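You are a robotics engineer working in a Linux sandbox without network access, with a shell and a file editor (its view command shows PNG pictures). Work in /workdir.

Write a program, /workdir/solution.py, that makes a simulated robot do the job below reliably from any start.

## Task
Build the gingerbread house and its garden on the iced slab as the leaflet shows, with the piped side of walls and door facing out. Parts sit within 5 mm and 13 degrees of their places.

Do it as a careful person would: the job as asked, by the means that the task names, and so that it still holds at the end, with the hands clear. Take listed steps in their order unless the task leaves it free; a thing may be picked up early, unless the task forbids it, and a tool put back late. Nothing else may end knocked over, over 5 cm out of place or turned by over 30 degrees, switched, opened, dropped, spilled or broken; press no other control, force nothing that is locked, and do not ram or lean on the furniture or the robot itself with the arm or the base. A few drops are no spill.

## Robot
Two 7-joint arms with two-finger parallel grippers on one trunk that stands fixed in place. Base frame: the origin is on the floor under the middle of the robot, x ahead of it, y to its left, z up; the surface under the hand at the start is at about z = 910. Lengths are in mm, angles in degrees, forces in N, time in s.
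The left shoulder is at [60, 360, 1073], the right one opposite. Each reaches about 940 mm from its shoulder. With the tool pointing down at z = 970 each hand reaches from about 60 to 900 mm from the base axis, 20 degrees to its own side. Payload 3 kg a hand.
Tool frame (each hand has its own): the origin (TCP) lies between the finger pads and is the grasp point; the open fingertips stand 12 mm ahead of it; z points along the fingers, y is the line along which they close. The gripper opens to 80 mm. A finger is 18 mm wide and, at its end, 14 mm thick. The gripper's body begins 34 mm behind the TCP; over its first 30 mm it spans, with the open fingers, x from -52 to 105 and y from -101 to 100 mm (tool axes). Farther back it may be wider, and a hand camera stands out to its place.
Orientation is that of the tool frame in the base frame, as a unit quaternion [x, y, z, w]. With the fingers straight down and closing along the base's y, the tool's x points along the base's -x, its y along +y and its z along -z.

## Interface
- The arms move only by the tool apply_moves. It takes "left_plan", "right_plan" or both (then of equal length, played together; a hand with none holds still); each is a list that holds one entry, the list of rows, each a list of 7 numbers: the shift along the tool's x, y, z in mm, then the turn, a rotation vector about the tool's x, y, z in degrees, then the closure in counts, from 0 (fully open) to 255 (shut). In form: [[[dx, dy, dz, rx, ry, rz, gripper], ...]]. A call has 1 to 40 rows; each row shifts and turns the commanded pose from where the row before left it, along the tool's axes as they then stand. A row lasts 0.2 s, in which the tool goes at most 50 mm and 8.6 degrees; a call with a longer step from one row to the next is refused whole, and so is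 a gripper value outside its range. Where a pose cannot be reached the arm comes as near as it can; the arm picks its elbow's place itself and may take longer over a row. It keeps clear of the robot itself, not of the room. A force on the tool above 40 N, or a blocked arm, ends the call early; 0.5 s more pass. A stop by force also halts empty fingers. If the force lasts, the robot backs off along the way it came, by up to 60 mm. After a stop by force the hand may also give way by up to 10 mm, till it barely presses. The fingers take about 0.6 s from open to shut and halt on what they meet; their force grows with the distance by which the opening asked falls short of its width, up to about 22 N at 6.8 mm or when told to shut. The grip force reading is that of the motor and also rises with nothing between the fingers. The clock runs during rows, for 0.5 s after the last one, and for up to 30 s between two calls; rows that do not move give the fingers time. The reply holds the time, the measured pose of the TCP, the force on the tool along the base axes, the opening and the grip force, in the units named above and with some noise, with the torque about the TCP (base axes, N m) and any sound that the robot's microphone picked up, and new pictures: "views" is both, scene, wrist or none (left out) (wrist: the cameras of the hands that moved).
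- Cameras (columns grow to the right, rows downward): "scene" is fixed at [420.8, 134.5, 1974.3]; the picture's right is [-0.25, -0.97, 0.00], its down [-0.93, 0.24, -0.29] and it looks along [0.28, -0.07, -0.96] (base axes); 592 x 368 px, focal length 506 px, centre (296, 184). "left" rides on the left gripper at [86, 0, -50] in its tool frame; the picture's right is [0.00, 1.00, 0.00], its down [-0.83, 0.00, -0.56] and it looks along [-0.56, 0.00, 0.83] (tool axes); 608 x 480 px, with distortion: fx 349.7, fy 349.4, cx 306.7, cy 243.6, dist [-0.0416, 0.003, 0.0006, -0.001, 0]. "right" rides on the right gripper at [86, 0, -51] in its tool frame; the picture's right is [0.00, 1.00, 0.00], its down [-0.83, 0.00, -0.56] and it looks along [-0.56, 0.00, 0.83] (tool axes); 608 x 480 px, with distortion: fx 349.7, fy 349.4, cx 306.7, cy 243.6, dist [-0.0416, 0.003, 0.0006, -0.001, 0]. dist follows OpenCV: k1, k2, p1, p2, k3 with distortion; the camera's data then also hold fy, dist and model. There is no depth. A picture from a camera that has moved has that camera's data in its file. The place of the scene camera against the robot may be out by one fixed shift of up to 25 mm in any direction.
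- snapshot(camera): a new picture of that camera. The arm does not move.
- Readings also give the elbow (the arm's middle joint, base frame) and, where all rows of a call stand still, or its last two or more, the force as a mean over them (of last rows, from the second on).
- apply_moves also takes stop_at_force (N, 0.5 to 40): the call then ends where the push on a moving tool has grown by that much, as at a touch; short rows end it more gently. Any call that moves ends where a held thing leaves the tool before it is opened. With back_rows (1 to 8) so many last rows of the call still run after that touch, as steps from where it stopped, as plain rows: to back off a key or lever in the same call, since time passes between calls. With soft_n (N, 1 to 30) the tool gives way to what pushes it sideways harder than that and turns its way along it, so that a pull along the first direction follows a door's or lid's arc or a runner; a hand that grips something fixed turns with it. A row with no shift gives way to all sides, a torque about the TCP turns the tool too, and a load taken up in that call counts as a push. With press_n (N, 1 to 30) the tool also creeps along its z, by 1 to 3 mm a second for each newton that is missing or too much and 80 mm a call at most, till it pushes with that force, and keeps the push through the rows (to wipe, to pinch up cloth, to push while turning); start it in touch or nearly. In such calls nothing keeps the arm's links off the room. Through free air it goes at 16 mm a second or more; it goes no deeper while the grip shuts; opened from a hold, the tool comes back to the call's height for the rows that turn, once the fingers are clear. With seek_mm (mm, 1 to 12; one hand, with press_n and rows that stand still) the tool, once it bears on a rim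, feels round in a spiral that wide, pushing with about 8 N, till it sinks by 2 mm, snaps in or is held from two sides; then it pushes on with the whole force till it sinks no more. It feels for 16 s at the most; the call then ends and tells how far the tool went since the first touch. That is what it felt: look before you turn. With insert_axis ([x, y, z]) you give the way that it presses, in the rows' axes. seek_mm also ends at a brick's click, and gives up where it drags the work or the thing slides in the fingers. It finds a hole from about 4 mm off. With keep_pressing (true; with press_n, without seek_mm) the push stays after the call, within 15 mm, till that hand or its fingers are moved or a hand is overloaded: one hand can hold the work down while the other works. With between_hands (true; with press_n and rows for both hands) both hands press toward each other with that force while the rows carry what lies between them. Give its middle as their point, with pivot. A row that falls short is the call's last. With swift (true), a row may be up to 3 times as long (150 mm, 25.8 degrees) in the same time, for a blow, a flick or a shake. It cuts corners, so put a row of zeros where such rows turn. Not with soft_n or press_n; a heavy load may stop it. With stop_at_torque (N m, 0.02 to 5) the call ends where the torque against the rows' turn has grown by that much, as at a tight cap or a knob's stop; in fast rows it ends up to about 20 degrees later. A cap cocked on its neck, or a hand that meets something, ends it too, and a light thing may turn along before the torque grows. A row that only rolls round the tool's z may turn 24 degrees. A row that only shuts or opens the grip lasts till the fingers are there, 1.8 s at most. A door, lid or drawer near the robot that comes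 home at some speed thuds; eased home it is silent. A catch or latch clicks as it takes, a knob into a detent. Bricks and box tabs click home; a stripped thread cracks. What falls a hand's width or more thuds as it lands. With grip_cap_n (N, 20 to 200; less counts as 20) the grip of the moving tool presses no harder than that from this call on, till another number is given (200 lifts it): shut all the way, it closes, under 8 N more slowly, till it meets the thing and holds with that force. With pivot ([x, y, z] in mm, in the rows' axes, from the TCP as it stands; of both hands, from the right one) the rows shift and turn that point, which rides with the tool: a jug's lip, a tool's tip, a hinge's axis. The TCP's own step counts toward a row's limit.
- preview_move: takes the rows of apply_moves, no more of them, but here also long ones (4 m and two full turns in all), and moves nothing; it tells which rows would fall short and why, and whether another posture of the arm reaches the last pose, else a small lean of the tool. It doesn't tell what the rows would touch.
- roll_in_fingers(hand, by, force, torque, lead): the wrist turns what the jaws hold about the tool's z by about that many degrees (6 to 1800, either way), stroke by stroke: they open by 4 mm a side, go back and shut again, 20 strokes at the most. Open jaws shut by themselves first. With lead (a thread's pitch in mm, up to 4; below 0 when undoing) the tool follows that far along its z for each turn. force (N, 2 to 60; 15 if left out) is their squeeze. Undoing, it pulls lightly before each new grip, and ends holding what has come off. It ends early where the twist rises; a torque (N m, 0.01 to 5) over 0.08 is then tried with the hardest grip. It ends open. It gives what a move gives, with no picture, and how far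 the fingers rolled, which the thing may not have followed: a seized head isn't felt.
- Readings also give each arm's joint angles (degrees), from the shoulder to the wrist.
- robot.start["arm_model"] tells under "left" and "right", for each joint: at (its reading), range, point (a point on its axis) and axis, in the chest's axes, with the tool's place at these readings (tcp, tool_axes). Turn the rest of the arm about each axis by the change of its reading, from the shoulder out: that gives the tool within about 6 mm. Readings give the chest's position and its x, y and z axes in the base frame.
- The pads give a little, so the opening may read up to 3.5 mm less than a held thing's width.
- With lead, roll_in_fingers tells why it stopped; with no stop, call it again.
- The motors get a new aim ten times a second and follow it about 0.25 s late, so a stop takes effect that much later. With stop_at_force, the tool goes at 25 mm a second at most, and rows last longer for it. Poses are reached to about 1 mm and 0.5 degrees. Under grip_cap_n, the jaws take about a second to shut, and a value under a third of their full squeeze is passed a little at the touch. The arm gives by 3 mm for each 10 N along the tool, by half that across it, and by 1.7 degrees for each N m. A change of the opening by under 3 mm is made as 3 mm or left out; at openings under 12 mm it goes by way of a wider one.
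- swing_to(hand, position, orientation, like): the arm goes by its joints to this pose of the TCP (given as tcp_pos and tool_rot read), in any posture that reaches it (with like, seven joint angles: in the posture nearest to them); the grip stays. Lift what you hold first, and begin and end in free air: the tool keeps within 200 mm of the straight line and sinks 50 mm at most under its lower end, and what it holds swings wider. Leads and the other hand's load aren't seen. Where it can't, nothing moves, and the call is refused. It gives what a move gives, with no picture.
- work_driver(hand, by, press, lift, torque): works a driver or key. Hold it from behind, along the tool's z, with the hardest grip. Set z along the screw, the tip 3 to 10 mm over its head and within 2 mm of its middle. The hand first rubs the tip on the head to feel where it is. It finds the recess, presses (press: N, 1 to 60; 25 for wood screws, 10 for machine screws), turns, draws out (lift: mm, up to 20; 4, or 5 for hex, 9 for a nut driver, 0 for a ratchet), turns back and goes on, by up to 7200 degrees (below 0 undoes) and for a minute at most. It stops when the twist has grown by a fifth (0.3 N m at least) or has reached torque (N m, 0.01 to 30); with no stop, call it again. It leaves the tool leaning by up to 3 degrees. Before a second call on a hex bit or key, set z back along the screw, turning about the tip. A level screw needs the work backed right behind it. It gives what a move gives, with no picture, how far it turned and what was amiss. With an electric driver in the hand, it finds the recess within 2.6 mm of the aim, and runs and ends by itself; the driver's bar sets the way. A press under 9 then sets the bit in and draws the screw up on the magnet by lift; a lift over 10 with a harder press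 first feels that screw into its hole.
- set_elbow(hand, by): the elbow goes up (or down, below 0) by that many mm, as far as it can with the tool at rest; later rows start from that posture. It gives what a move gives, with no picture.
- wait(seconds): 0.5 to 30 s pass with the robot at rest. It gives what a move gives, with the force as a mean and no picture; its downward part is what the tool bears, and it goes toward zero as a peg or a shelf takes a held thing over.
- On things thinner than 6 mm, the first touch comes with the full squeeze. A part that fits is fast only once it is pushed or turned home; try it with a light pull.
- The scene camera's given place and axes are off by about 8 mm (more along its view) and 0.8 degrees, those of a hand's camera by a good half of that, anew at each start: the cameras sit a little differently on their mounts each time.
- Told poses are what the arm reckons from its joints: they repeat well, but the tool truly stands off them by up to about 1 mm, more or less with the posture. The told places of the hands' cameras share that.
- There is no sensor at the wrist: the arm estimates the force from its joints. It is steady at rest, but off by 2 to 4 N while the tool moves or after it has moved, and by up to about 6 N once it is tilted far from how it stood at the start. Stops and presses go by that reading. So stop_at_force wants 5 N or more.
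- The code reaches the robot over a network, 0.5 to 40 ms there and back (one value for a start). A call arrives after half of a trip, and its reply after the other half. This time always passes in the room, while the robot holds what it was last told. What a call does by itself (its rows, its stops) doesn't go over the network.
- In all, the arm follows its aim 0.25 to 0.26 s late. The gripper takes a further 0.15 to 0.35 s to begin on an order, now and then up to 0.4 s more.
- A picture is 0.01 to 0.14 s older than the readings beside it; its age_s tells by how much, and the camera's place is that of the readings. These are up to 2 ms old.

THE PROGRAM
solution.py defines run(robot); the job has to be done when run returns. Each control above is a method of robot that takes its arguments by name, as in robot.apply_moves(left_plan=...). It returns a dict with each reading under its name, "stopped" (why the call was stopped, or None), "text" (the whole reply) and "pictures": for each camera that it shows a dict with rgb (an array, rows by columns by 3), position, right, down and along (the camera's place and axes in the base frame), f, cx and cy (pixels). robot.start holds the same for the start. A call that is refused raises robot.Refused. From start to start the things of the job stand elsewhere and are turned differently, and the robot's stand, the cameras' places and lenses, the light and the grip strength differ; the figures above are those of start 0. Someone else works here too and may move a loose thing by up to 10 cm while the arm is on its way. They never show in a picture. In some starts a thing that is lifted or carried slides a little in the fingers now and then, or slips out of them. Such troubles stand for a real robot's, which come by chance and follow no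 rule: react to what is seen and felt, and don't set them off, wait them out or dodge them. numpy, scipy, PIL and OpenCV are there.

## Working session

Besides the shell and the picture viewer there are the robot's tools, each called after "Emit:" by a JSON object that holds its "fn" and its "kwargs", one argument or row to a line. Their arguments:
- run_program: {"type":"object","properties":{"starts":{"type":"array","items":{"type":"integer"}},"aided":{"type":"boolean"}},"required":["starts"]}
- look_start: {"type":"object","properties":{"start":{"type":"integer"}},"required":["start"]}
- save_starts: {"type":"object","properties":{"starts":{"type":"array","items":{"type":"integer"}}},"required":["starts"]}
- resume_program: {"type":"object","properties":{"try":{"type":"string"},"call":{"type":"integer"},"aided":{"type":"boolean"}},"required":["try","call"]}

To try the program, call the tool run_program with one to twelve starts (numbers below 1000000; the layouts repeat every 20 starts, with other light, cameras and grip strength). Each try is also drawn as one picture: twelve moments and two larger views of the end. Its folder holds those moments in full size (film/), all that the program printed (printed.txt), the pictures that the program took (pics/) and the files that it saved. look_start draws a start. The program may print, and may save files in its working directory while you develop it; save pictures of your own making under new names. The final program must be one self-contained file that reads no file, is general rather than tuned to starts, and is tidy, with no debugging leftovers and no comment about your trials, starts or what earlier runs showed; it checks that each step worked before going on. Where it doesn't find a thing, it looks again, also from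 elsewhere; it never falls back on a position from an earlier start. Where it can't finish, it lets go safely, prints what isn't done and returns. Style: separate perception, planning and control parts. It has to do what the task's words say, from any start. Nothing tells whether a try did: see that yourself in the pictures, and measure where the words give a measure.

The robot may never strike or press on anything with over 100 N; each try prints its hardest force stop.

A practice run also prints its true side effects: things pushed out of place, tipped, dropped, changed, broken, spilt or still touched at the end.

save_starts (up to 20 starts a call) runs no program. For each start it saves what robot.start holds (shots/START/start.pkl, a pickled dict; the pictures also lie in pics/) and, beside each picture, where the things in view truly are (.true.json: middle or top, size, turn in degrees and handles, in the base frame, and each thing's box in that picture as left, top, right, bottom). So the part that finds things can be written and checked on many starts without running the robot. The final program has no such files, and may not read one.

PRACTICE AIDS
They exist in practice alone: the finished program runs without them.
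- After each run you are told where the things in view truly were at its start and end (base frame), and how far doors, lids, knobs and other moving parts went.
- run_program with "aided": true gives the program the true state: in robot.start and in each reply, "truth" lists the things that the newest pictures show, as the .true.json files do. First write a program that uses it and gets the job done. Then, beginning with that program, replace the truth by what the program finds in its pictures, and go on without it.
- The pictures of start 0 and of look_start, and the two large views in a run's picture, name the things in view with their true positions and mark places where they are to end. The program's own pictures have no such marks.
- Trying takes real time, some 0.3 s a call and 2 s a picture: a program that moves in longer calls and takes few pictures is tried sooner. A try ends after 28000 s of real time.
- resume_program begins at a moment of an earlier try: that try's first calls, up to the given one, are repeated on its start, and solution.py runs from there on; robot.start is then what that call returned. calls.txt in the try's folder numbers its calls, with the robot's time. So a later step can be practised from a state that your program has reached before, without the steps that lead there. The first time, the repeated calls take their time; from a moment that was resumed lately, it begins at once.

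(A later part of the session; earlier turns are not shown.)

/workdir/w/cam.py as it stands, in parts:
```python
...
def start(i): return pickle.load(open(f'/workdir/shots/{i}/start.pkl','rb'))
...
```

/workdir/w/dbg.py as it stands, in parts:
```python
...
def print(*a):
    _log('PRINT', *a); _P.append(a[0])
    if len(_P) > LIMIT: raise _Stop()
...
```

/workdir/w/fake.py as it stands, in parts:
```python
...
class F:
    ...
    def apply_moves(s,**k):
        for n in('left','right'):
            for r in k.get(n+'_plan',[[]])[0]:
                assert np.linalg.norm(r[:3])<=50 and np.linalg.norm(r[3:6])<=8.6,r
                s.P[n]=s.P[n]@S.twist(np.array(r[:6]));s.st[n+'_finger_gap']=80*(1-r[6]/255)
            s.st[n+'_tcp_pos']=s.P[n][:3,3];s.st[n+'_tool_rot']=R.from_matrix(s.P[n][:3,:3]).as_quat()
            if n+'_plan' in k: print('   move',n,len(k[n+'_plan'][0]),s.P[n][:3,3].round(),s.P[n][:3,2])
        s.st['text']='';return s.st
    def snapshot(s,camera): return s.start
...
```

View /workdir/pics/v.png

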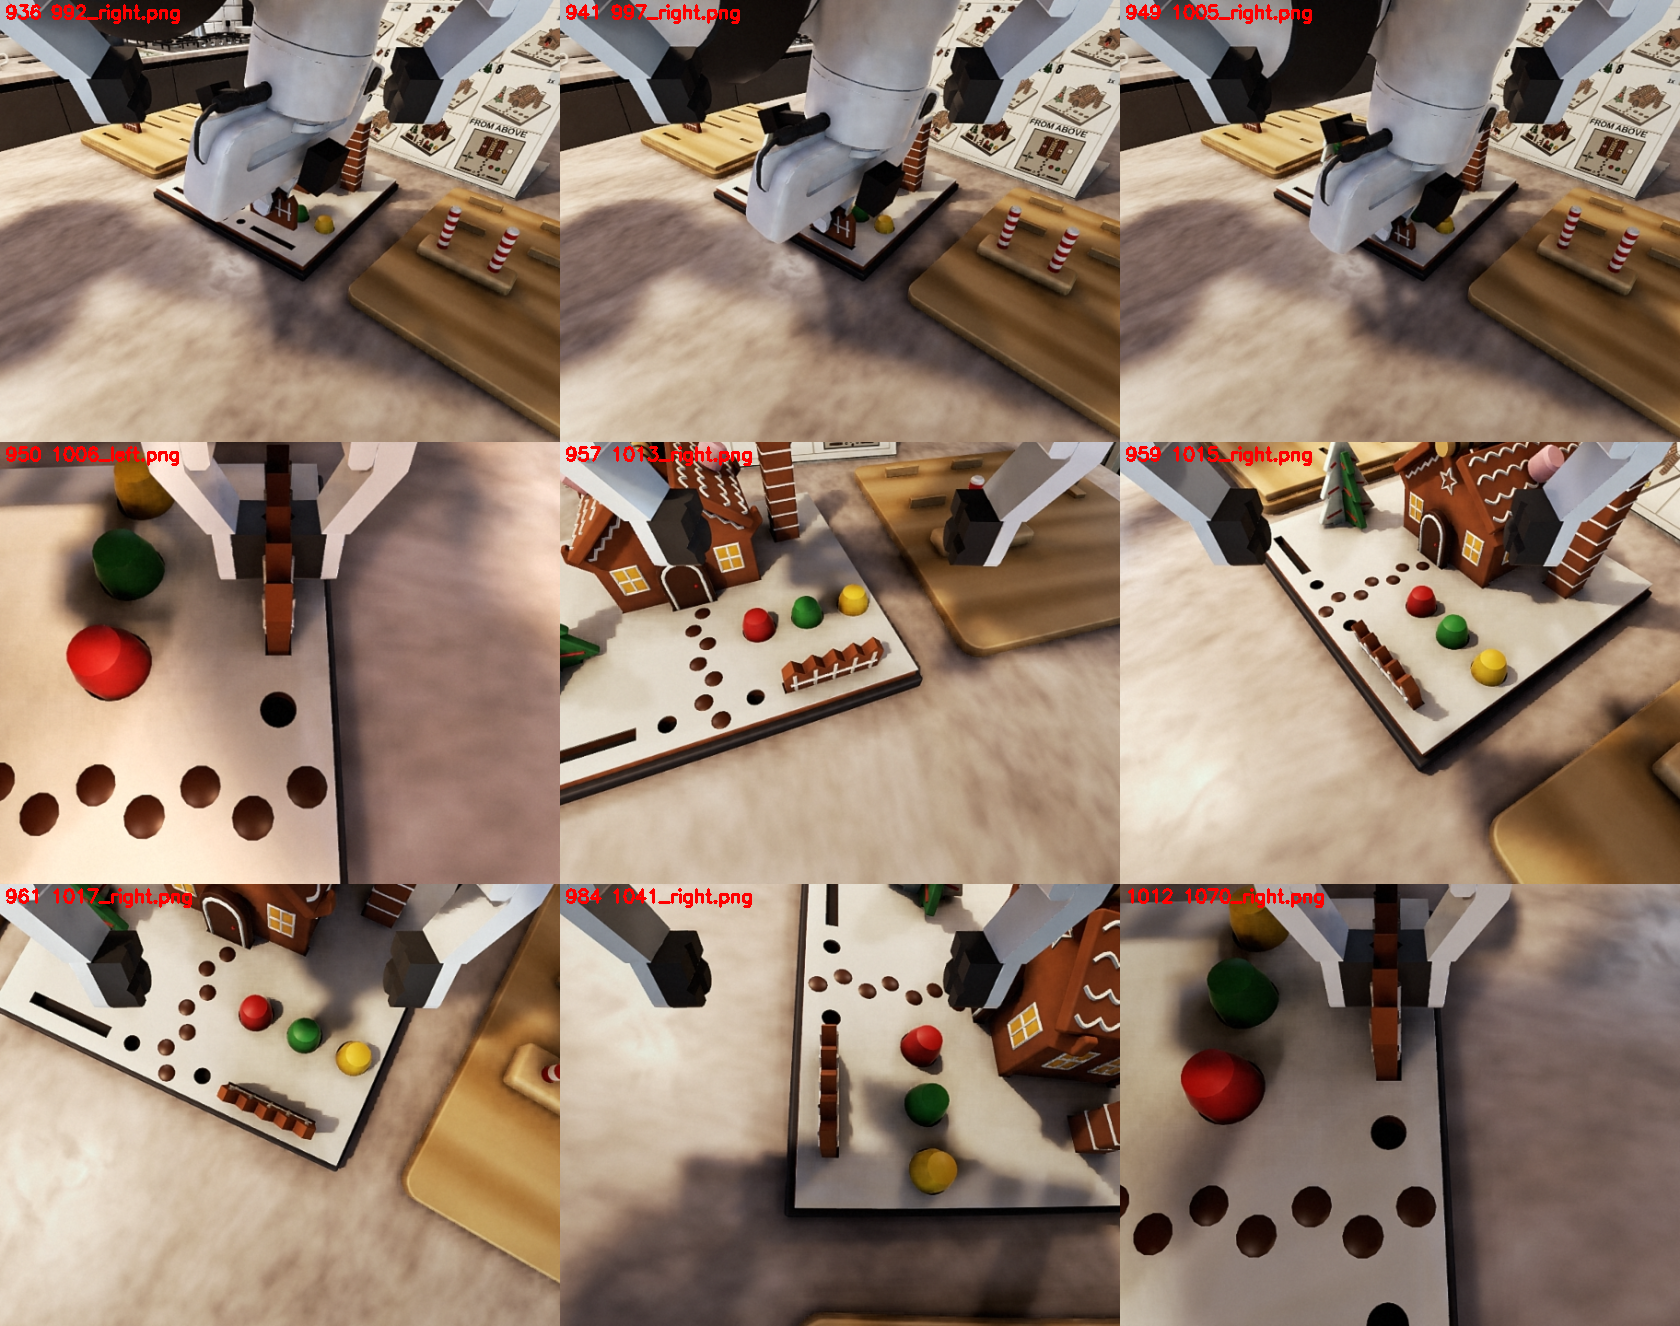

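```bash
cd /workdir && sed -n 1,210p src/g_job.py
```

```text
# --------------------------------------------------------------------------------------------
# Control: taking, carrying and setting in parts, and sliding the slab and the rack
# --------------------------------------------------------------------------------------------


def persist(what, attempts, step, *arguments):
    """Does a step, again after each setback. Returns whether it worked in the end."""
    for _ in range(attempts):
        try:
            step(*arguments)
            return True
        except Setback as setback:
            print(f"Setback ({what}): {setback}.")
    return False


class Carry:
    """One part on its way as a plan's holds have it: in one hand, or passed on to the other."""

    def __init__(self, finder, part, plan):
        self.finder, self.rig, self.world, self.part = finder, finder.rig, finder.world, part
        self.source, *self.handover, self.target = plan
        self.arm, self.grip = self.source.arm, self.source.grip

    @property
    def in_hand(self):
        """The part's pose in the tool frame. A gumdrop's slight tilt is left out, as it drops onto its foot anyway."""
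        planned, local = inverse(self.grip.pose), self.part.local
        slight = self.part.kind in GUMDROP_KINDS.values() and angle_between(planned[:3, 2], local[:3, 2]) < 12
        return placed_at(local[:3, 3], planned) if slight else local

    def measure(self, doubt=0.4, in_the_open=True):
        return self.finder.measure(self.part, self.grip, self.arm, self.rig.other(self.arm), doubt, in_the_open)

    def find_in_hand(self):
        if not self.measure(3.0):
            raise Setback("it is not seen in the fingers")

    def still_held(self):
        """Whether the part is still in the fingers; if it has slipped out, it is taken to lie below them."""
        part = self.part
        if part.carrier is self.arm.hand and not self.arm.holds(self.grip.width):
            part.put_on(None)
            part.pose = shift(z=TABLE + 25 - part.middle[2]) @ part.pose
        return part.carrier is self.arm.hand

    def close_on(self, hold):
        """Comes in along the fingers to a hold and closes them on the part."""
        part, arm = self.part, hold.arm
        arm.set_opening(hold.gap)
        arm.follow([hold.tool @ shift(z=-35)], 12)
        if arm.feel_way(hold.tool, 5) > 3:
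            part.blocked_tools.append(hold.tool)
            arm.back_off()
            raise Setback("the fingers met something on their way to it")
        if not arm.grasp(hold.grip.width, part.kind.squeeze):
            part.failed_widths.append(hold.grip.width)
            self.let_go(hold)
            raise Setback("the fingers find no hold on it")
        self.arm, self.grip = arm, hold.grip
        part.carrier, part.local = arm.hand, inverse(hold.grip.pose)

    def pick(self, shots):
        """Takes the part, which the pictures show, and lifts it clear."""
        part, arm, hold = self.part, self.arm, self.source
        on_part = inverse(part.pose) @ hold.part
        self.rig.make_way(arm, hold.tool)
        self.finder.confirm(part, shots, self.rig.look_from(arm, hold.tool @ shift(z=-STANDOFF)))
        hold.part = part.pose @ on_part
        self.close_on(hold)
        arm.follow([shift(z=HOVER) @ hold.tool], 5)
        if not arm.holds(hold.grip.width):
            arm.feel_way(hold.tool, 4)
            self.let_go(hold)
            raise Setback("it does not stay in the fingers")
        if self.handover:
            self.pass_on(*self.handover)

    def pass_on(self, give, take):
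        """Hands the part over to the other hand; both arms then draw apart."""
        rig, part = self.rig, self.part
        rig.withdraw(take.arm)
        rig.travel(give.arm, give.tool)
        rig.travel(take.arm, take.tool @ shift(z=-2 * STANDOFF))
        take.arm.set_opening(take.gap)
        self.find_in_hand()
        take.arm.follow([part.pose @ take.grip.pose @ shift(z=-STANDOFF)], 12)
        self.measure()
        take.part = part.pose
        self.close_on(take)
        self.let_go(give)
        give.arm.back_off()
        rig.withdraw(give.arm)
        rig.withdraw(take.arm)

    def let_go(self, hold):
        """Opens the fingers and draws them back.

        At first they open only so far that the part can come to rest between them. Round a thin biscuit
        that is left standing they stay that close, so that it cannot tip over.
        """
        arm, left_alone = hold.arm, self.part.carrier is hold.arm.hand
        arm.set_opening(min(hold.grip.width + 6, hold.gap))
        if hold.grip.width > 7 or not left_alone:
            arm.set_opening(hold.gap)
        if left_alone:
            self.part.put_on(None)
        arm.back_off()

    def set_down(self, hold):
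        """Lowers the part to a pose, or till it meets something, and lets go."""
        tool = hold.part @ inverse(self.in_hand)
        self.rig.travel(self.arm, shift(z=HOVER) @ tool)
        self.arm.feel_way(tool, 4)
        self.let_go(hold)

    def put_back(self):
        """Sets the part down where it came from, or on a free spot if it has changed hands."""
        if self.still_held():
            self.arm.rise(30)
            spots = (parking_for(self.rig.arms, self.world, self.part, rest) for rest in self.part.kind.rests[::-1])
            holds = filter(None, (spot.best_hold(self.arm, self.grip, 100) for spot in spots))
            self.set_down(self.source if self.arm is self.source.arm else next(holds, self.target))


class Insertion(Carry):
    """A carry to a part's seat, guided by the holder's camera and the other hand's."""

    def __init__(self, finder, part, plan):
        super().__init__(finder, part, plan)
        self.watcher = self.rig.other(self.target.arm)
        self.goal = inverse(self.world.slab.pose) @ self.target.part

    def tool_for(self, offset):
        """The tool's pose that holds the part at an offset from its goal on the slab."""
        return self.world.slab.pose @ shift(*offset) @ self.goal @ inverse(self.in_hand)

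    def watching_pose(self, hover, distances):
        """Where the other camera best sees the part go in, clear of the holder's way to a point over the seat."""
        rig, part = self.rig, self.part
        tools = [self.tool_for(stage) for stage in part.stages]
        sights = [(Thing(part.name, part.shape, part.colours, tool @ part.local),
                   [*self.world.scene(part), Thing("hand", self.arm.hand.shape, pose=tool)],
                   (tool @ CAMERA_IN_TOOL)[:3, 3]) for tool in tools]
        path = np.concatenate([rig.path_to(self.arm, self.tool_for(hover))[::-3], tools])
        views = rig.viewpoints(self.watcher, sights[-1][0].middle, distances, path)
        return views.best_for(sights, self.watcher.pose)

    def approach(self):
        """Posts the other camera, checks the slab with it, and takes the part over its seat."""
        rig, hover = self.rig, self.part.stages[0] + HOVER * UP
        for _ in range(3):
            try:
                post = self.watching_pose(hover, (230, 280, 340))
            except Setback:
                rig.withdraw(self.arm)
                post = self.watching_pose(hover, range(230, 531, 50))
            if self.finder.follow(self.world.slab, [rig.look_from(self.watcher, post)]) < 10:
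                rig.travel(self.arm, self.tool_for(hover))
                rig.travel(self.watcher, post)
                return
        raise Setback("the slab does not stay in one place")

    def line_up(self, offset, in_the_open):
        """Brings the part exactly to an offset from its goal, as both cameras see it."""
        around = Surroundings(self.world, self.part, self.part.pose[None])
        for tolerance in (2.5, 5, 8, 12):
            if around.room(self.tool_for((0, 0, 0)), self.target.gap) < -1:
                raise Setback("it has slid so far in the fingers that the hand has no room")
            tool = self.tool_for(offset)
            self.arm.settle(tool, self.part.local[:3, 3])
            self.measure(in_the_open=in_the_open)
            if stride(tool, self.tool_for(offset)) < tolerance:
                self.arm.settle(self.tool_for(offset), self.part.local[:3, 3])
                return
        raise Setback("it does not hold still in the fingers")

    def lower(self):
        """Takes the part over its seat and down into it, till it bears lightly on it."""
        part, arm = self.part, self.arm
        if not self.still_held():
            return
        self.approach()
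        self.find_in_hand()
        for index, (stage, onward) in enumerate(itertools.pairwise([*part.stages, -UP])):
            self.line_up(stage, in_the_open=index == 0)
            if arm.feel_way(self.tool_for(onward)) > 4:
                break
        self.measure(in_the_open=index == 0)
        distance, angle = misfit(part, self.world.slab.pose @ self.goal)
        if distance > 3 or np.radians(angle) * part.shape.radius > 6:
            arm.follow([shift(z=HOVER) @ arm.pose], 5)
            raise Setback(f"it stopped {distance:.0f} mm and {angle:.0f} degrees from its place")

    def set_in(self):
        """Lowers the part into its seat, lets go, and checks that it stands there."""
        part = self.part
        lowered = persist(f"lowering the {part.name}", 2, self.lower)
        if not self.still_held():
            raise Setback("it slipped out of the fingers")
        if not lowered:
            raise Setback("it does not go in as it is held")
        self.let_go(self.target)
        if not self.finder.in_place(part, [self.rig.shot(self.watcher), self.rig.look_from(self.arm, self.arm.pose)]):
            raise Setback("it is not seen in its place after it was let go")


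class Slider:
    """Slides the slab or the rack over the table with the left hand, and keeps count of how far.
```

```bash
cd /workdir && cat > w/ends.py <<'EOF'
"ends.py RUN... : the last review picture that shows the garden best, per run -> pics/v.png"
import sys,glob,json,cv2,numpy as np
ims=[]
for run in sys.argv[2:]:
    files=sorted((f for f in glob.glob(f'/workdir/runs/{run}/pics/*.png') if '/000_' not in f),key=lambda f:int(f.split('/')[-1].split('_')[0]))
    side,k=sys.argv[1].split(':')
    f=[f for f in files if side in f][int(k)]
    im=cv2.rotate(cv2.imread(f),cv2.ROTATE_180)
    im=cv2.resize(im,(480,379),interpolation=cv2.INTER_AREA);cv2.putText(im,run[-3:]+' '+f.split('/')[-1],(5,372),0,.6,(255,0,0),2);ims.append(im)
while len(ims)%4: ims.append(ims[0]*0)
cv2.imwrite('/workdir/pics/v.png',np.vstack([np.hstack(ims[i:i+4]) for i in range(0,len(ims),4)]))
EOF
python3 w/ends.py right:-2 057_start216 057_start22{0..9}; cp pics/v.png pics/v1.png; python3 w/ends.py left:-3 057_start216 057_start22{0..9}; cp pics/v.png pics/v2.png
```

```text
(no output)
```

View /workdir/pics/v1.png

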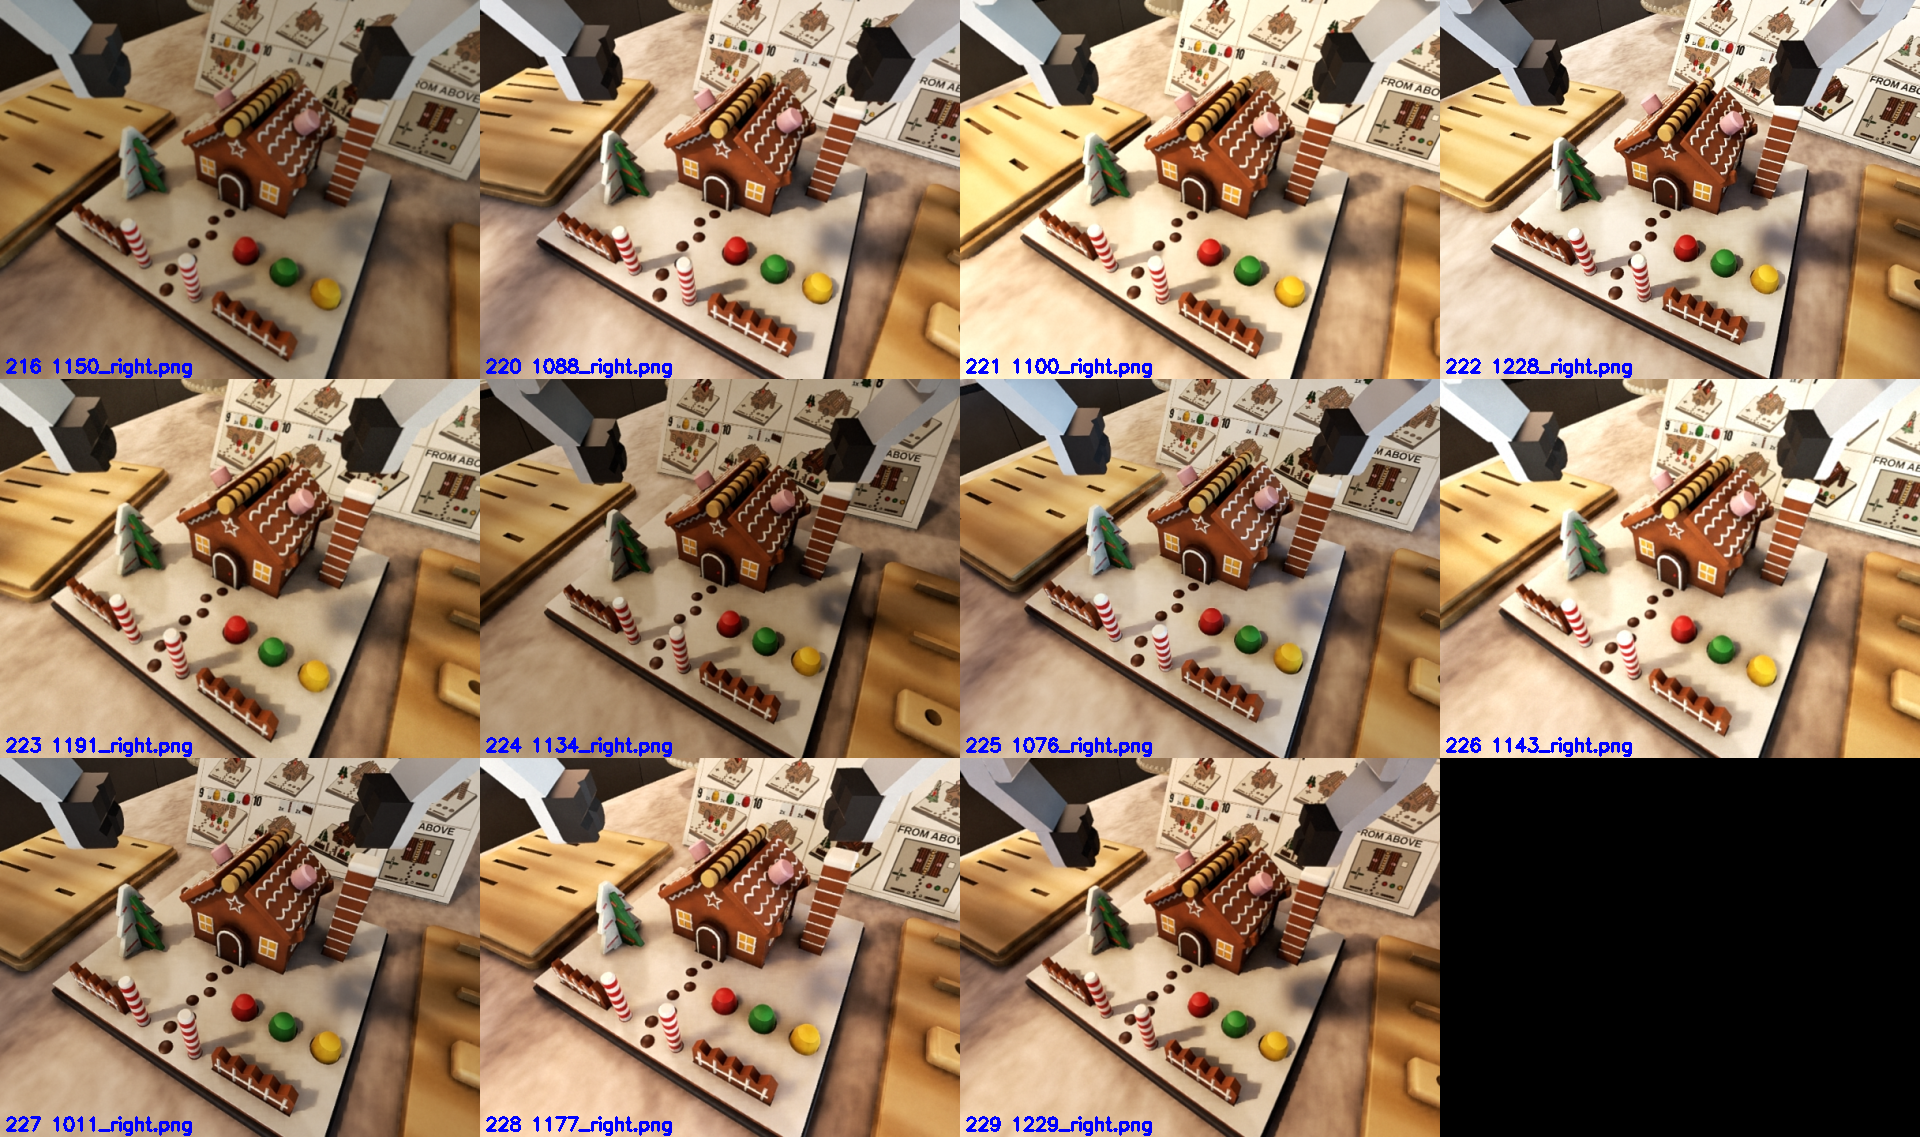

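View /workdir/pics/v2.png

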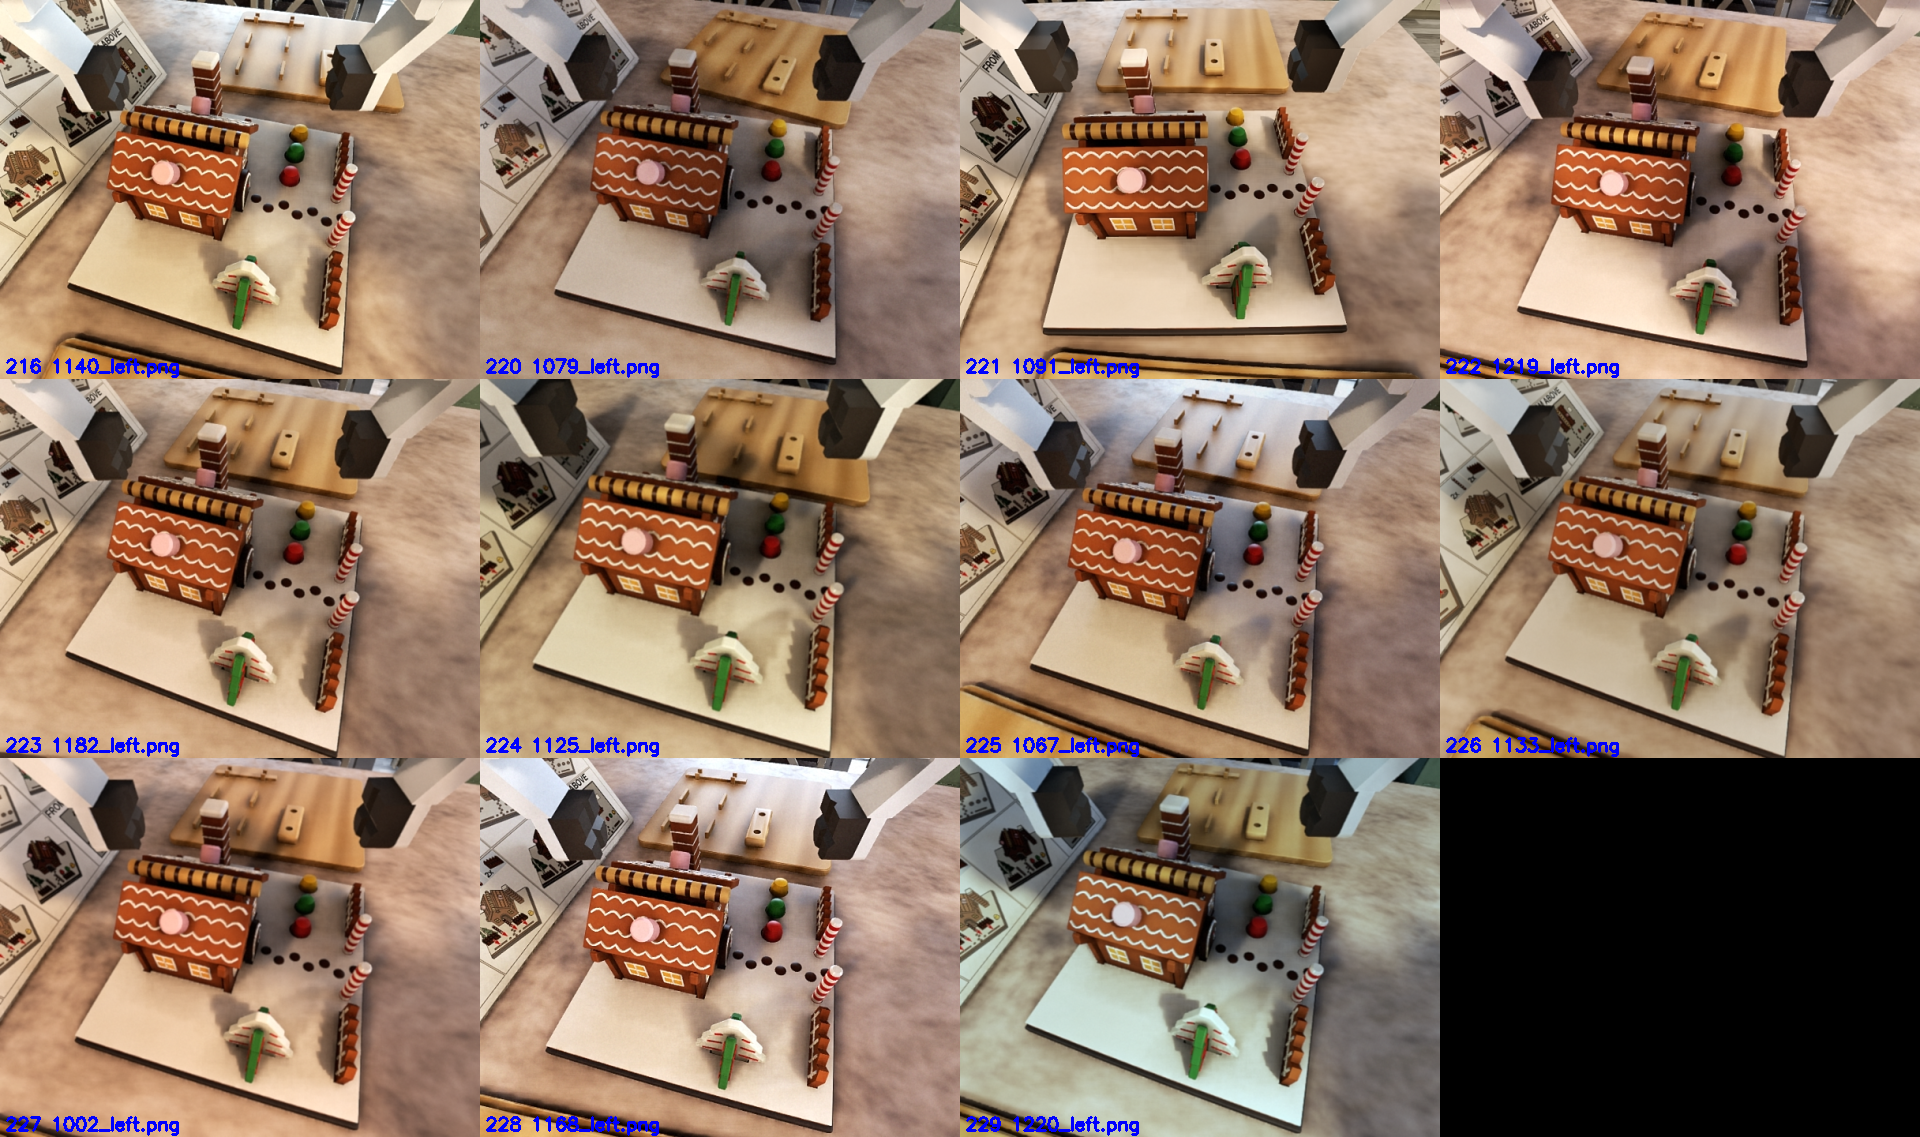

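```bash
cd /workdir && cp w/clean_v3.py solution.py && cat >> solution.py <<'EOF'


_run = run


def run(robot):
    if robot.start["t"] < 100:
        return _run(robot)
    keys = ["t", "left_tcp_pos", "left_wrist_force", "left_ft_torque", "left_finger_gap", "left_finger_force",
            "left_joint angles", "left_elbow", "right_tcp_pos", "right_wrist_force", "right_elbow", "stopped"]
    def show(label, reply):
        print(label, {key: reply.get(key) for key in keys})
    show("start", robot.start)
    print(robot.start.get("text", "")[:600])
    for k in range(2):
        reply = robot.apply_moves(left_plan=[[[0, 0, 0, 0, 0, 0, 217]]], grip_cap_n=200.0)
        show("open", reply)
    robot.snapshot(camera="left"); robot.snapshot(camera="right")
    rows = [[0, 0, -d, 0, 0, 0, 217] for d in (7, 10, 10, 10, 10, 9.2, 3.8, 0)]
    reply = robot.apply_moves(left_plan=[rows])
    show("back", reply)
    print(reply["text"][:1200])
    robot.snapshot(camera="left"); robot.snapshot(camera="right")
EOF
```

```text
(no output)
```

Emit:
{"fn": "resume_program", "kwargs": {
  "try": "057_start222",
  "call": 951
}}

```text
start 222: the program ran to its end; ended at 1442 s after 7 calls; force stops 0; side effects: none; picture: runs/058_start222/film.png
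truly, at the start (base frame, mm): iced cake slab middle [722.0, -63.0, 919.0], turned -91.0 degrees; plain gable wall middle [860.0, 339.0, 968.0], turned -84.0 degrees; star gable wall middle [815.0, 334.0, 968.0], turned -84.0 degrees; gingerbread side wall middle [770.0, 329.0, 950.0], turned -84.0 degrees; gingerbread roof panel middle [825.0, -280.0, 944.0], turned -90.0 degrees; gingerbread fence middle [681.0, 319.0, 941.0], turned -84.0 degrees; peppermint stick middle [717.0, -275.0, 953.0], turned -90.0 degrees; gingerbread side wall middle [725.0, 324.0, 950.0], turned -84.0 degrees; gingerbread roof panel middle [825.0, -365.0, 944.0], turned -90.0 degrees; gingerbread fence middle [636.0, 314.0, 941.0], turned -84.0 degrees; peppermint stick middle [717.0, -325.0, 953.0], turned -90.0 degrees; wafer roll middle [628.0, -154.0, 934.0], turned -54.0 degrees; chocolate door middle [725.0, 188.0, 947.0], turned -84.0 degrees; gingerbread chimney middle [717.0, -455.0, 977.0], turned -90.0 degrees; green tree biscuit middle [874.0, 205.0, 956.0], turned -84.0 degrees; white tree biscuit middle [800.0, 196.0, 961.0], turned -84.0 degrees
truly, at the end (base frame, mm): iced cake slab middle [704.0, -49.0, 919.0], turned -85.0 degrees; plain gable wall middle [790.0, -42.0, 966.0], turned 95.0 degrees; star gable wall middle [706.0, -49.0, 966.0], turned -85.0 degrees; gingerbread roof panel middle [745.0, -6.0, 1003.0], turned -85.0 degrees; gingerbread fence middle [657.0, 318.0, 941.0], turned -84.0 degrees; peppermint stick middle [717.0, -275.0, 953.0], turned -90.0 degrees; gingerbread roof panel middle [751.0, -85.0, 1003.0], turned -85.0 degrees; gingerbread fence middle [609.0, -132.0, 939.0], turned -85.0 degrees; peppermint stick middle [717.0, -325.0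, 953.0], turned -90.0 degrees; wafer roll middle [748.0, -45.0, 1014.0], turned -85.0 degrees; chocolate door middle [696.0, -50.0, 945.0], turned -85.0 degrees; gingerbread chimney middle [765.0, -131.0, 975.0], turned -85.0 degrees; green tree biscuit middle [661.0, 41.0, 954.0], turned -85.0 degrees; white tree biscuit middle [661.0, 42.0, 959.0], turned 5.0 degrees; red gumdrop middle [655.0, -93.0, 932.0], turned 156.0 degrees; green gumdrop middle [658.0, -128.0, 932.0], turned 174.0 degrees
: [292.9, 167.1, 1195.8]
right_tcp_pos: [482.9, -257.5, 1128.9]
right_tool_rot: [-0.375, 0.909, 0.07, 0.168]
right_wrist_force: [-2.1, -0.1, -0.4]
right_mean force: [-1.94, -0.11, -0.37]
right_ft_torque: [-0.11, 0.03, -0.12]
right_finger_gap: 79.4
right_finger_force: 0.1
right_join
open {'t': 1438.5, 'left_tcp_pos': [609.8, -130.5, 946.4], 'left_wrist_force': [0.5, -0.6, 3.4], 'left_ft_torque': [-0.12, 0.07, 0.0], 'left_finger_gap': 11.8, 'left_finger_force': 0.1, 'left_joint angles': [34.7, 54.0, 18.3, 54.1, -24.0, 86.9, -32.9], 'left_elbow': [293.0, 167.1, 1195.0], 'right_tcp_pos': [482.9, -257.5, 1128.8], 'right_wrist_force': [-2.0, -0.2, -0.4], 'right_elbow': [-33.0, -368.9, 1386.1], 'stopped': None}
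open {'t': 1439.2, 'left_tcp_pos': [609.9, -130.5, 946.7], 'left_wrist_force': [0.6, -0.6, 3.4], 'left_ft_torque': [-0.12, 0.09, 0.0], 'left_finger_gap': 11.8, 'left_finger_force': 0.0, 'left_joint angles': [34.7, 54.0, 18.3, 54.1, -24.0, 86.9, -32.9], 'left_elbow': [293.0, 167.1, 1195.9], 'right_tcp_pos': [482.9, -257.5, 1128.8], 'right_wrist_force': [-1.9, 0.0, -0.4], 'right_elbow': [-33.0, -368.9, 1386.1], 'stopped': None}
back {'t': 1441.7, 'left_tcp_pos': [610.7, -140.3, 983.4], 'left_wrist_force': [0.3, -0.6, 2.4], 'left_ft_torque': [-0.02, 0.14, -0.18], 'left_finger_gap': 11.8, 'left_finger_force': 0.1, 'left_joint angles': [26.6, 65.4, 52.2, 39.3, -53.3, 102.2, -28.5], 'left_elbow': [305.9, 164.0, 1158.1], 'right_tcp_pos': [482.5, -257.3, 1128.2], 'right_wrist_force': [-1.0, 0.1, -0.9], 'right_elbow': [-33.0, -368.9, 1386.1], 'stopped': None}
t: 1441.7
left_tcp_pos: [610.7, -140.3, 983.4]
left_tool_rot: [0.666, 0.733, 0.091, -0.102]
left_wrist_force: [0.3, -0.6, 2.4]
left_ft_torque: [-0.02, 0.14, -0.18]
left_finger_gap: 11.8
left_finger_force: 0.1
left_joint angles: [26.6, 65.4, 52.2, 39.3, -53.3, 102.2, -28.5]
left_elbow: [305.9, 164.0, 1158.1]
left hand out of reach, approached as far as the arm can: row 5 (row 5: the arm would meet the other arm; short by 9.0 mm and 0.0 degrees)
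right_tcp_pos: [482.5, -257.3, 1128.2]
right_tool_rot: [-0.375, 0.909, 0.07, 0.168]
right_wrist_force: [-1.0, 0.1, -0.9]
right_ft_torque: [-0.02, 0.08, -0.23]
right_finger_gap: 79.4
right_finger_force: 0.0
right_joint angles: [7.7, -31.2, 2.2, 146.1, 17.4, 49.0, -44.6]
right_elbow: [-33.0, -368.9, 1386.1]
left joints allow a turn about the tool's z of: [180.0, 0.0]
chest position: [-0.1, 0.3, 1073.1]
chest axes: [[1.0, 0.0, 0.0], [0.0, 1.0, -0.0002], [0.0, 0.0002, 1.0]]
```

```bash
cd /workdir && cp solution.py w/probe222.py && cp w/clean_v3.py solution.py && cmp solution.py runs/057_start222/solution.py && echo restored
```

```text
restored
```

```bash
cd /workdir && cmp solution.py w/clean_v3.py && echo clean && grep -n "class Posture" -A62 src/d_planning.py && grep -n "class Viewpoints" -A75 src/d_planning.py && cat runs/058_start222/printed.txt | head -5 | cut -c1-700
```

```text
clean
16:class Posture:
17-    """How an arm stands, elbow up, for each of a stack of tool poses.
18-
19-    Its slack tells how far the wrist is from flipping over, which it does where the tool tilts up
20-    past the forearm's line.
21-    """
22-
23-    def __init__(self, shoulder, poses):
24-        self.poses = poses = np.reshape(poses, (-1, 4, 4))
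25-        axis = poses[:, :3, 2]
26-        forearm = unit(poses[:, :3, 3] - WRIST_TO_TCP * axis - shoulder)
27-        for _ in range(4):
28-            outwards = unit(forearm - axis * dot(forearm, axis))
29-            wrist = poses[:, :3, 3] - WRIST_TO_TCP * axis - WRIST_OFFSET * outwards
30-            along, span = unit(wrist - shoulder), np.linalg.norm(wrist - shoulder, axis=1, keepdims=True)
31-            above, length = unit(UP - along * along[:, 2:]), np.clip(span, 200, UPPER_ARM + FOREARM - 1)
32-            ahead = (UPPER_ARM ** 2 - FOREARM ** 2 + length ** 2) / (2 * length)
33-            rise = np.sqrt(UPPER_ARM ** 2 - ahead ** 2)
34-            slope = np.arctan2(rise, length - ahead) + np.radians(12.1)
35-            forearm = along * np.cos(slope) - above * np.sin(slope)
36-        elbow = shoulder + ahead * along + rise * above
37-        self.reach, self.bend = span[:, 0], angle_between(forearm, axis) * np.sign(dot(forearm, outwards)[:, 0])
38-        self.swivel = angle_between(np.cross(forearm, axis), np.cross(above, along))
39-        self.slack = self.bend * np.clip((135 - self.swivel) / 45, 0.2, 1.4)
40-        roll = np.degrees(np.arctan2(dot(outwards, poses[:, :3, 1]), -dot(outwards, poses[:, :3, 0])))[:, 0]
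41-        self.roll = (225 - np.sign(shoulder[1]) * roll) % 360 - 225
42-        self.links = np.stack([elbow + (wrist - elbow) * share for share in np.linspace(0, 1, 6)], 1)
43-
44-    @property
45-    def strain(self):
46-        """Zero for an easy pose, growing towards the joints' ends, and infinite beyond them."""
47-        shares = np.array([(self.reach - 680) / (FULL_REACH - 680), (400 - self.reach) / 100, (48 - self.slack) / 32,
48-                           (self.bend - 140) / 25, (self.swivel - 60) / 50, (np.abs(self.roll + 45) - 120) / 35])
49-        return np.where(shares.max(0) > 1, np.inf, 2 * (np.maximum(shares, 0) ** 2).sum(0))
50-
51-    @property
52-    def underside(self):
53-        return np.concatenate([self.links[:, k, None] + 70 * UNDERSIDE for k in (3, 4, 5)], 1)
54-
55-    def balls(self):
56-        """Centres and radii of balls that cover the arm."""
57-        centres = np.concatenate([self.links, apply(self.poses, HAND_BALLS[:, :3])], 1)
58-        return centres, np.r_[np.full(self.links.shape[1], 75), HAND_BALLS[:, 3]]
59-
60-    def room_from(self, other):
61-        """For each pose, the distance to the nearest part of another arm's postures."""
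62-        (mine, radii), (theirs, _) = self.balls(), other.balls()
63-        distances = np.linalg.norm(mine[:, None, :, None] - theirs[None, :, None], axis=-1)
64-        return (distances - radii[:, None] - radii).min((1, 2, 3))
65-
66-    def forearm_room(self, other):
67-        """For each pose, the forearm's distance from another arm in its pose of the same index."""
68-        theirs, radii = other.balls()
69-        return (np.linalg.norm(self.links[:, :, None] - theirs[:, None], axis=-1) - 75 - radii).min((1, 2))
70-
71-
72-class HeightMap:
73-    """The heights that a travelling hand has to stay above: the things' tops with a margin."""
74-
75-    CELL, CORNER, SIZE = 4.0, np.array([0.0, -900.0]), (350, 450)
76-
77-    def __init__(self, things, margin, lowest):
78-        tops = np.full(self.SIZE, -np.inf, np.float32)
160:class Viewpoints:
161-    """The poses from which an arm's camera can look at a point, clear of the scene and the other arm."""
162-
163-    def __init__(self, shoulder, point, distances, heights, other=None):
164-        grid = np.array(list(itertools.product(range(-180, 180, 15), range(25, 100, 10), distances, (0, -14, 14))))
165-        azimuth, depression = np.radians(grid[:, :2].T)
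166-        sights = np.c_[np.cos(depression) * np.cos(azimuth), np.cos(depression) * np.sin(azimuth), -np.sin(depression)]
167-        eyes = point - grid[:, 2:3] * sights
168-        poses = np.tile(np.eye(4), (len(grid), 1, 1))
169-        poses[:, :3, :3] = Rotation.from_euler("ZY", np.c_[grid[:, 0], 124 + grid[:, 1] + grid[:, 3]], True).as_matrix()
170-        poses[:, :3, 3] = eyes - poses[:, :3, :3] @ CAMERA_IN_TOOL[:3, 3]
171-        costs = Posture(shoulder, poses).strain + np.abs(grid[:, 3]) / 20
172-        keep = np.nonzero(np.isfinite(costs))[0]
173-        posture = Posture(shoulder, poses[keep])
174-        free = heights.lift(posture, hand_points(80)[::3]) <= 0
175-        keep = keep[free if other is None else free & (posture.room_from(other) > 35)]
176-        self.point, self.poses, self.eyes, self.costs = point, poses[keep], eyes[keep], costs[keep]
177-
178-    def nearest(self, azimuth, depression):
179-        """The pose that looks most nearly in the given direction."""
180-        wish = apply(turn(z=azimuth) @ turn(y=depression), (1, 0, 0))
181-        askew = (np.degrees(np.arctan2(-self.poses[:, 0, 1], self.poses[:, 1, 1])) - azimuth + 180) % 360 - 180
182-        return self.poses[np.argmin(self.costs + angle_between(self.point - self.eyes, wish) / 6 + np.abs(askew) / 30)]
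183-
184-    def best_for(self, sights, start):
185-        """The pose whose pictures tell most about a thing's pose.
186-
187-        Each sight gives the thing at one of its stations, the other things, and another eye that sees it there.
188-        """
189-        known = [np.diag(np.array([5, 5, 5, 8, 8, 8]) ** -2.0) + information(*sight) for sight in sights]
190-        costs = self.costs + np.array([stride(start, pose) for pose in self.poses]) / 500
191-        lever = np.r_[1, 1, 1, np.full(3, np.radians(sights[0][0].shape.radius))] ** 2
192-        tried = []
193-        for k in np.argsort(costs):
194-            if len(tried) < 30 and all(np.linalg.norm(self.eyes[k] - self.eyes[j]) > 70 for _, j in tried):
195-                doubts = [np.diag(inverse(before + information(thing, others, self.eyes[k]))) @ lever
196-                          for before, (thing, others, _) in zip(known, sights)]
197-                tried.append((3 * np.log(doubts).mean() + costs[k], k))
198-        return self.poses[min(tried)[1]]
199-
200-
201-def information(thing, others, eye):
202-    """The normal matrix that a picture from eye would add to the fit of a thing's pose."""
203-    total = np.zeros((6, 6))
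204-    for colour in thing.colours:
205-        local, across = outline(thing, colour, others, eye)
206-        pull = across / dot(across, across)
207-        slopes = np.c_[pull, np.radians(np.cross(local - thing.shape.middle, pull))]
208-        total += slopes.T @ slopes
209-    return total
210-
211-
212-class Surroundings:
213-    """The things near some poses of a part, for exact checks of a hand's clearance."""
214-
215-    def __init__(self, world, part, poses):
216-        things, middles, backdrop = world.scene(part), apply(poses, [part.shape.middle]), world.backdrop
217-        near = [thing for thing in things
218-                if np.linalg.norm(thing.middle - middles, axis=-1).min() < thing.shape.radius + 170]
219-        self.trays = [(inverse(thing.pose), thing.shape) for thing in near if not isinstance(thing, Part)]
220-        self.edges, self.points = (
221-            np.vstack([np.zeros((0, 3))] + [apply(thing.pose, thing.shape.cloud if of_parts else thing.shape.edges[0])
222-                                            for thing in near if isinstance(thing, Part) == of_parts])
223-            for of_parts in (False, True))
224-        self.backdrop, self.heights = backdrop, HeightMap(things, 10, TABLE + 20)
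225-
226-    def room(self, pose, gap):
227-        """The hand's distance from the surroundings, up to 8 mm; that from table and trays counts double."""
228-        corners = apply(pose, hand_shape(gap).corners)
229-        low = corners[corners[:, 2] < TABLE + 32]
230-        room = 2 * min([corners[:, 2].min() - TABLE]
231-                       + [shape.distance(apply(back, low)).min() for back, shape in self.trays if len(low)])
232-        if room > 1:
233-            room = min(room, hand_room(pose, gap, self.points))
234-        return min(room, 2 * hand_room(pose, gap, self.edges)) if room > 1 else room
235-
start {'t': 1437.4, 'left_tcp_pos': [609.7, -130.5, 947.6], 'left_wrist_force': [0.7, -0.3, 6.5], 'left_ft_torque': [-0.17, 0.12, -0.02], 'left_finger_gap': 6.7, 'left_finger_force': 25.9, 'left_joint angles': [34.8, 54.0, 18.3, 53.9, -24.0, 87.0, -32.9], 'left_elbow': [292.9, 167.1, 1195.8], 'right_tcp_pos': [482.9, -257.5, 1128.9], 'right_wrist_force': [-2.1, -0.1, -0.4], 'right_elbow': [-33.0, -368.9, 1386.1], 'stopped': None}
t: 1437.4
left_tcp_pos: [609.7, -130.5, 947.6]
left_tool_rot: [0.666, 0.733, 0.091, -0.1]
left_wrist_force: [0.7, -0.3, 6.5]
```

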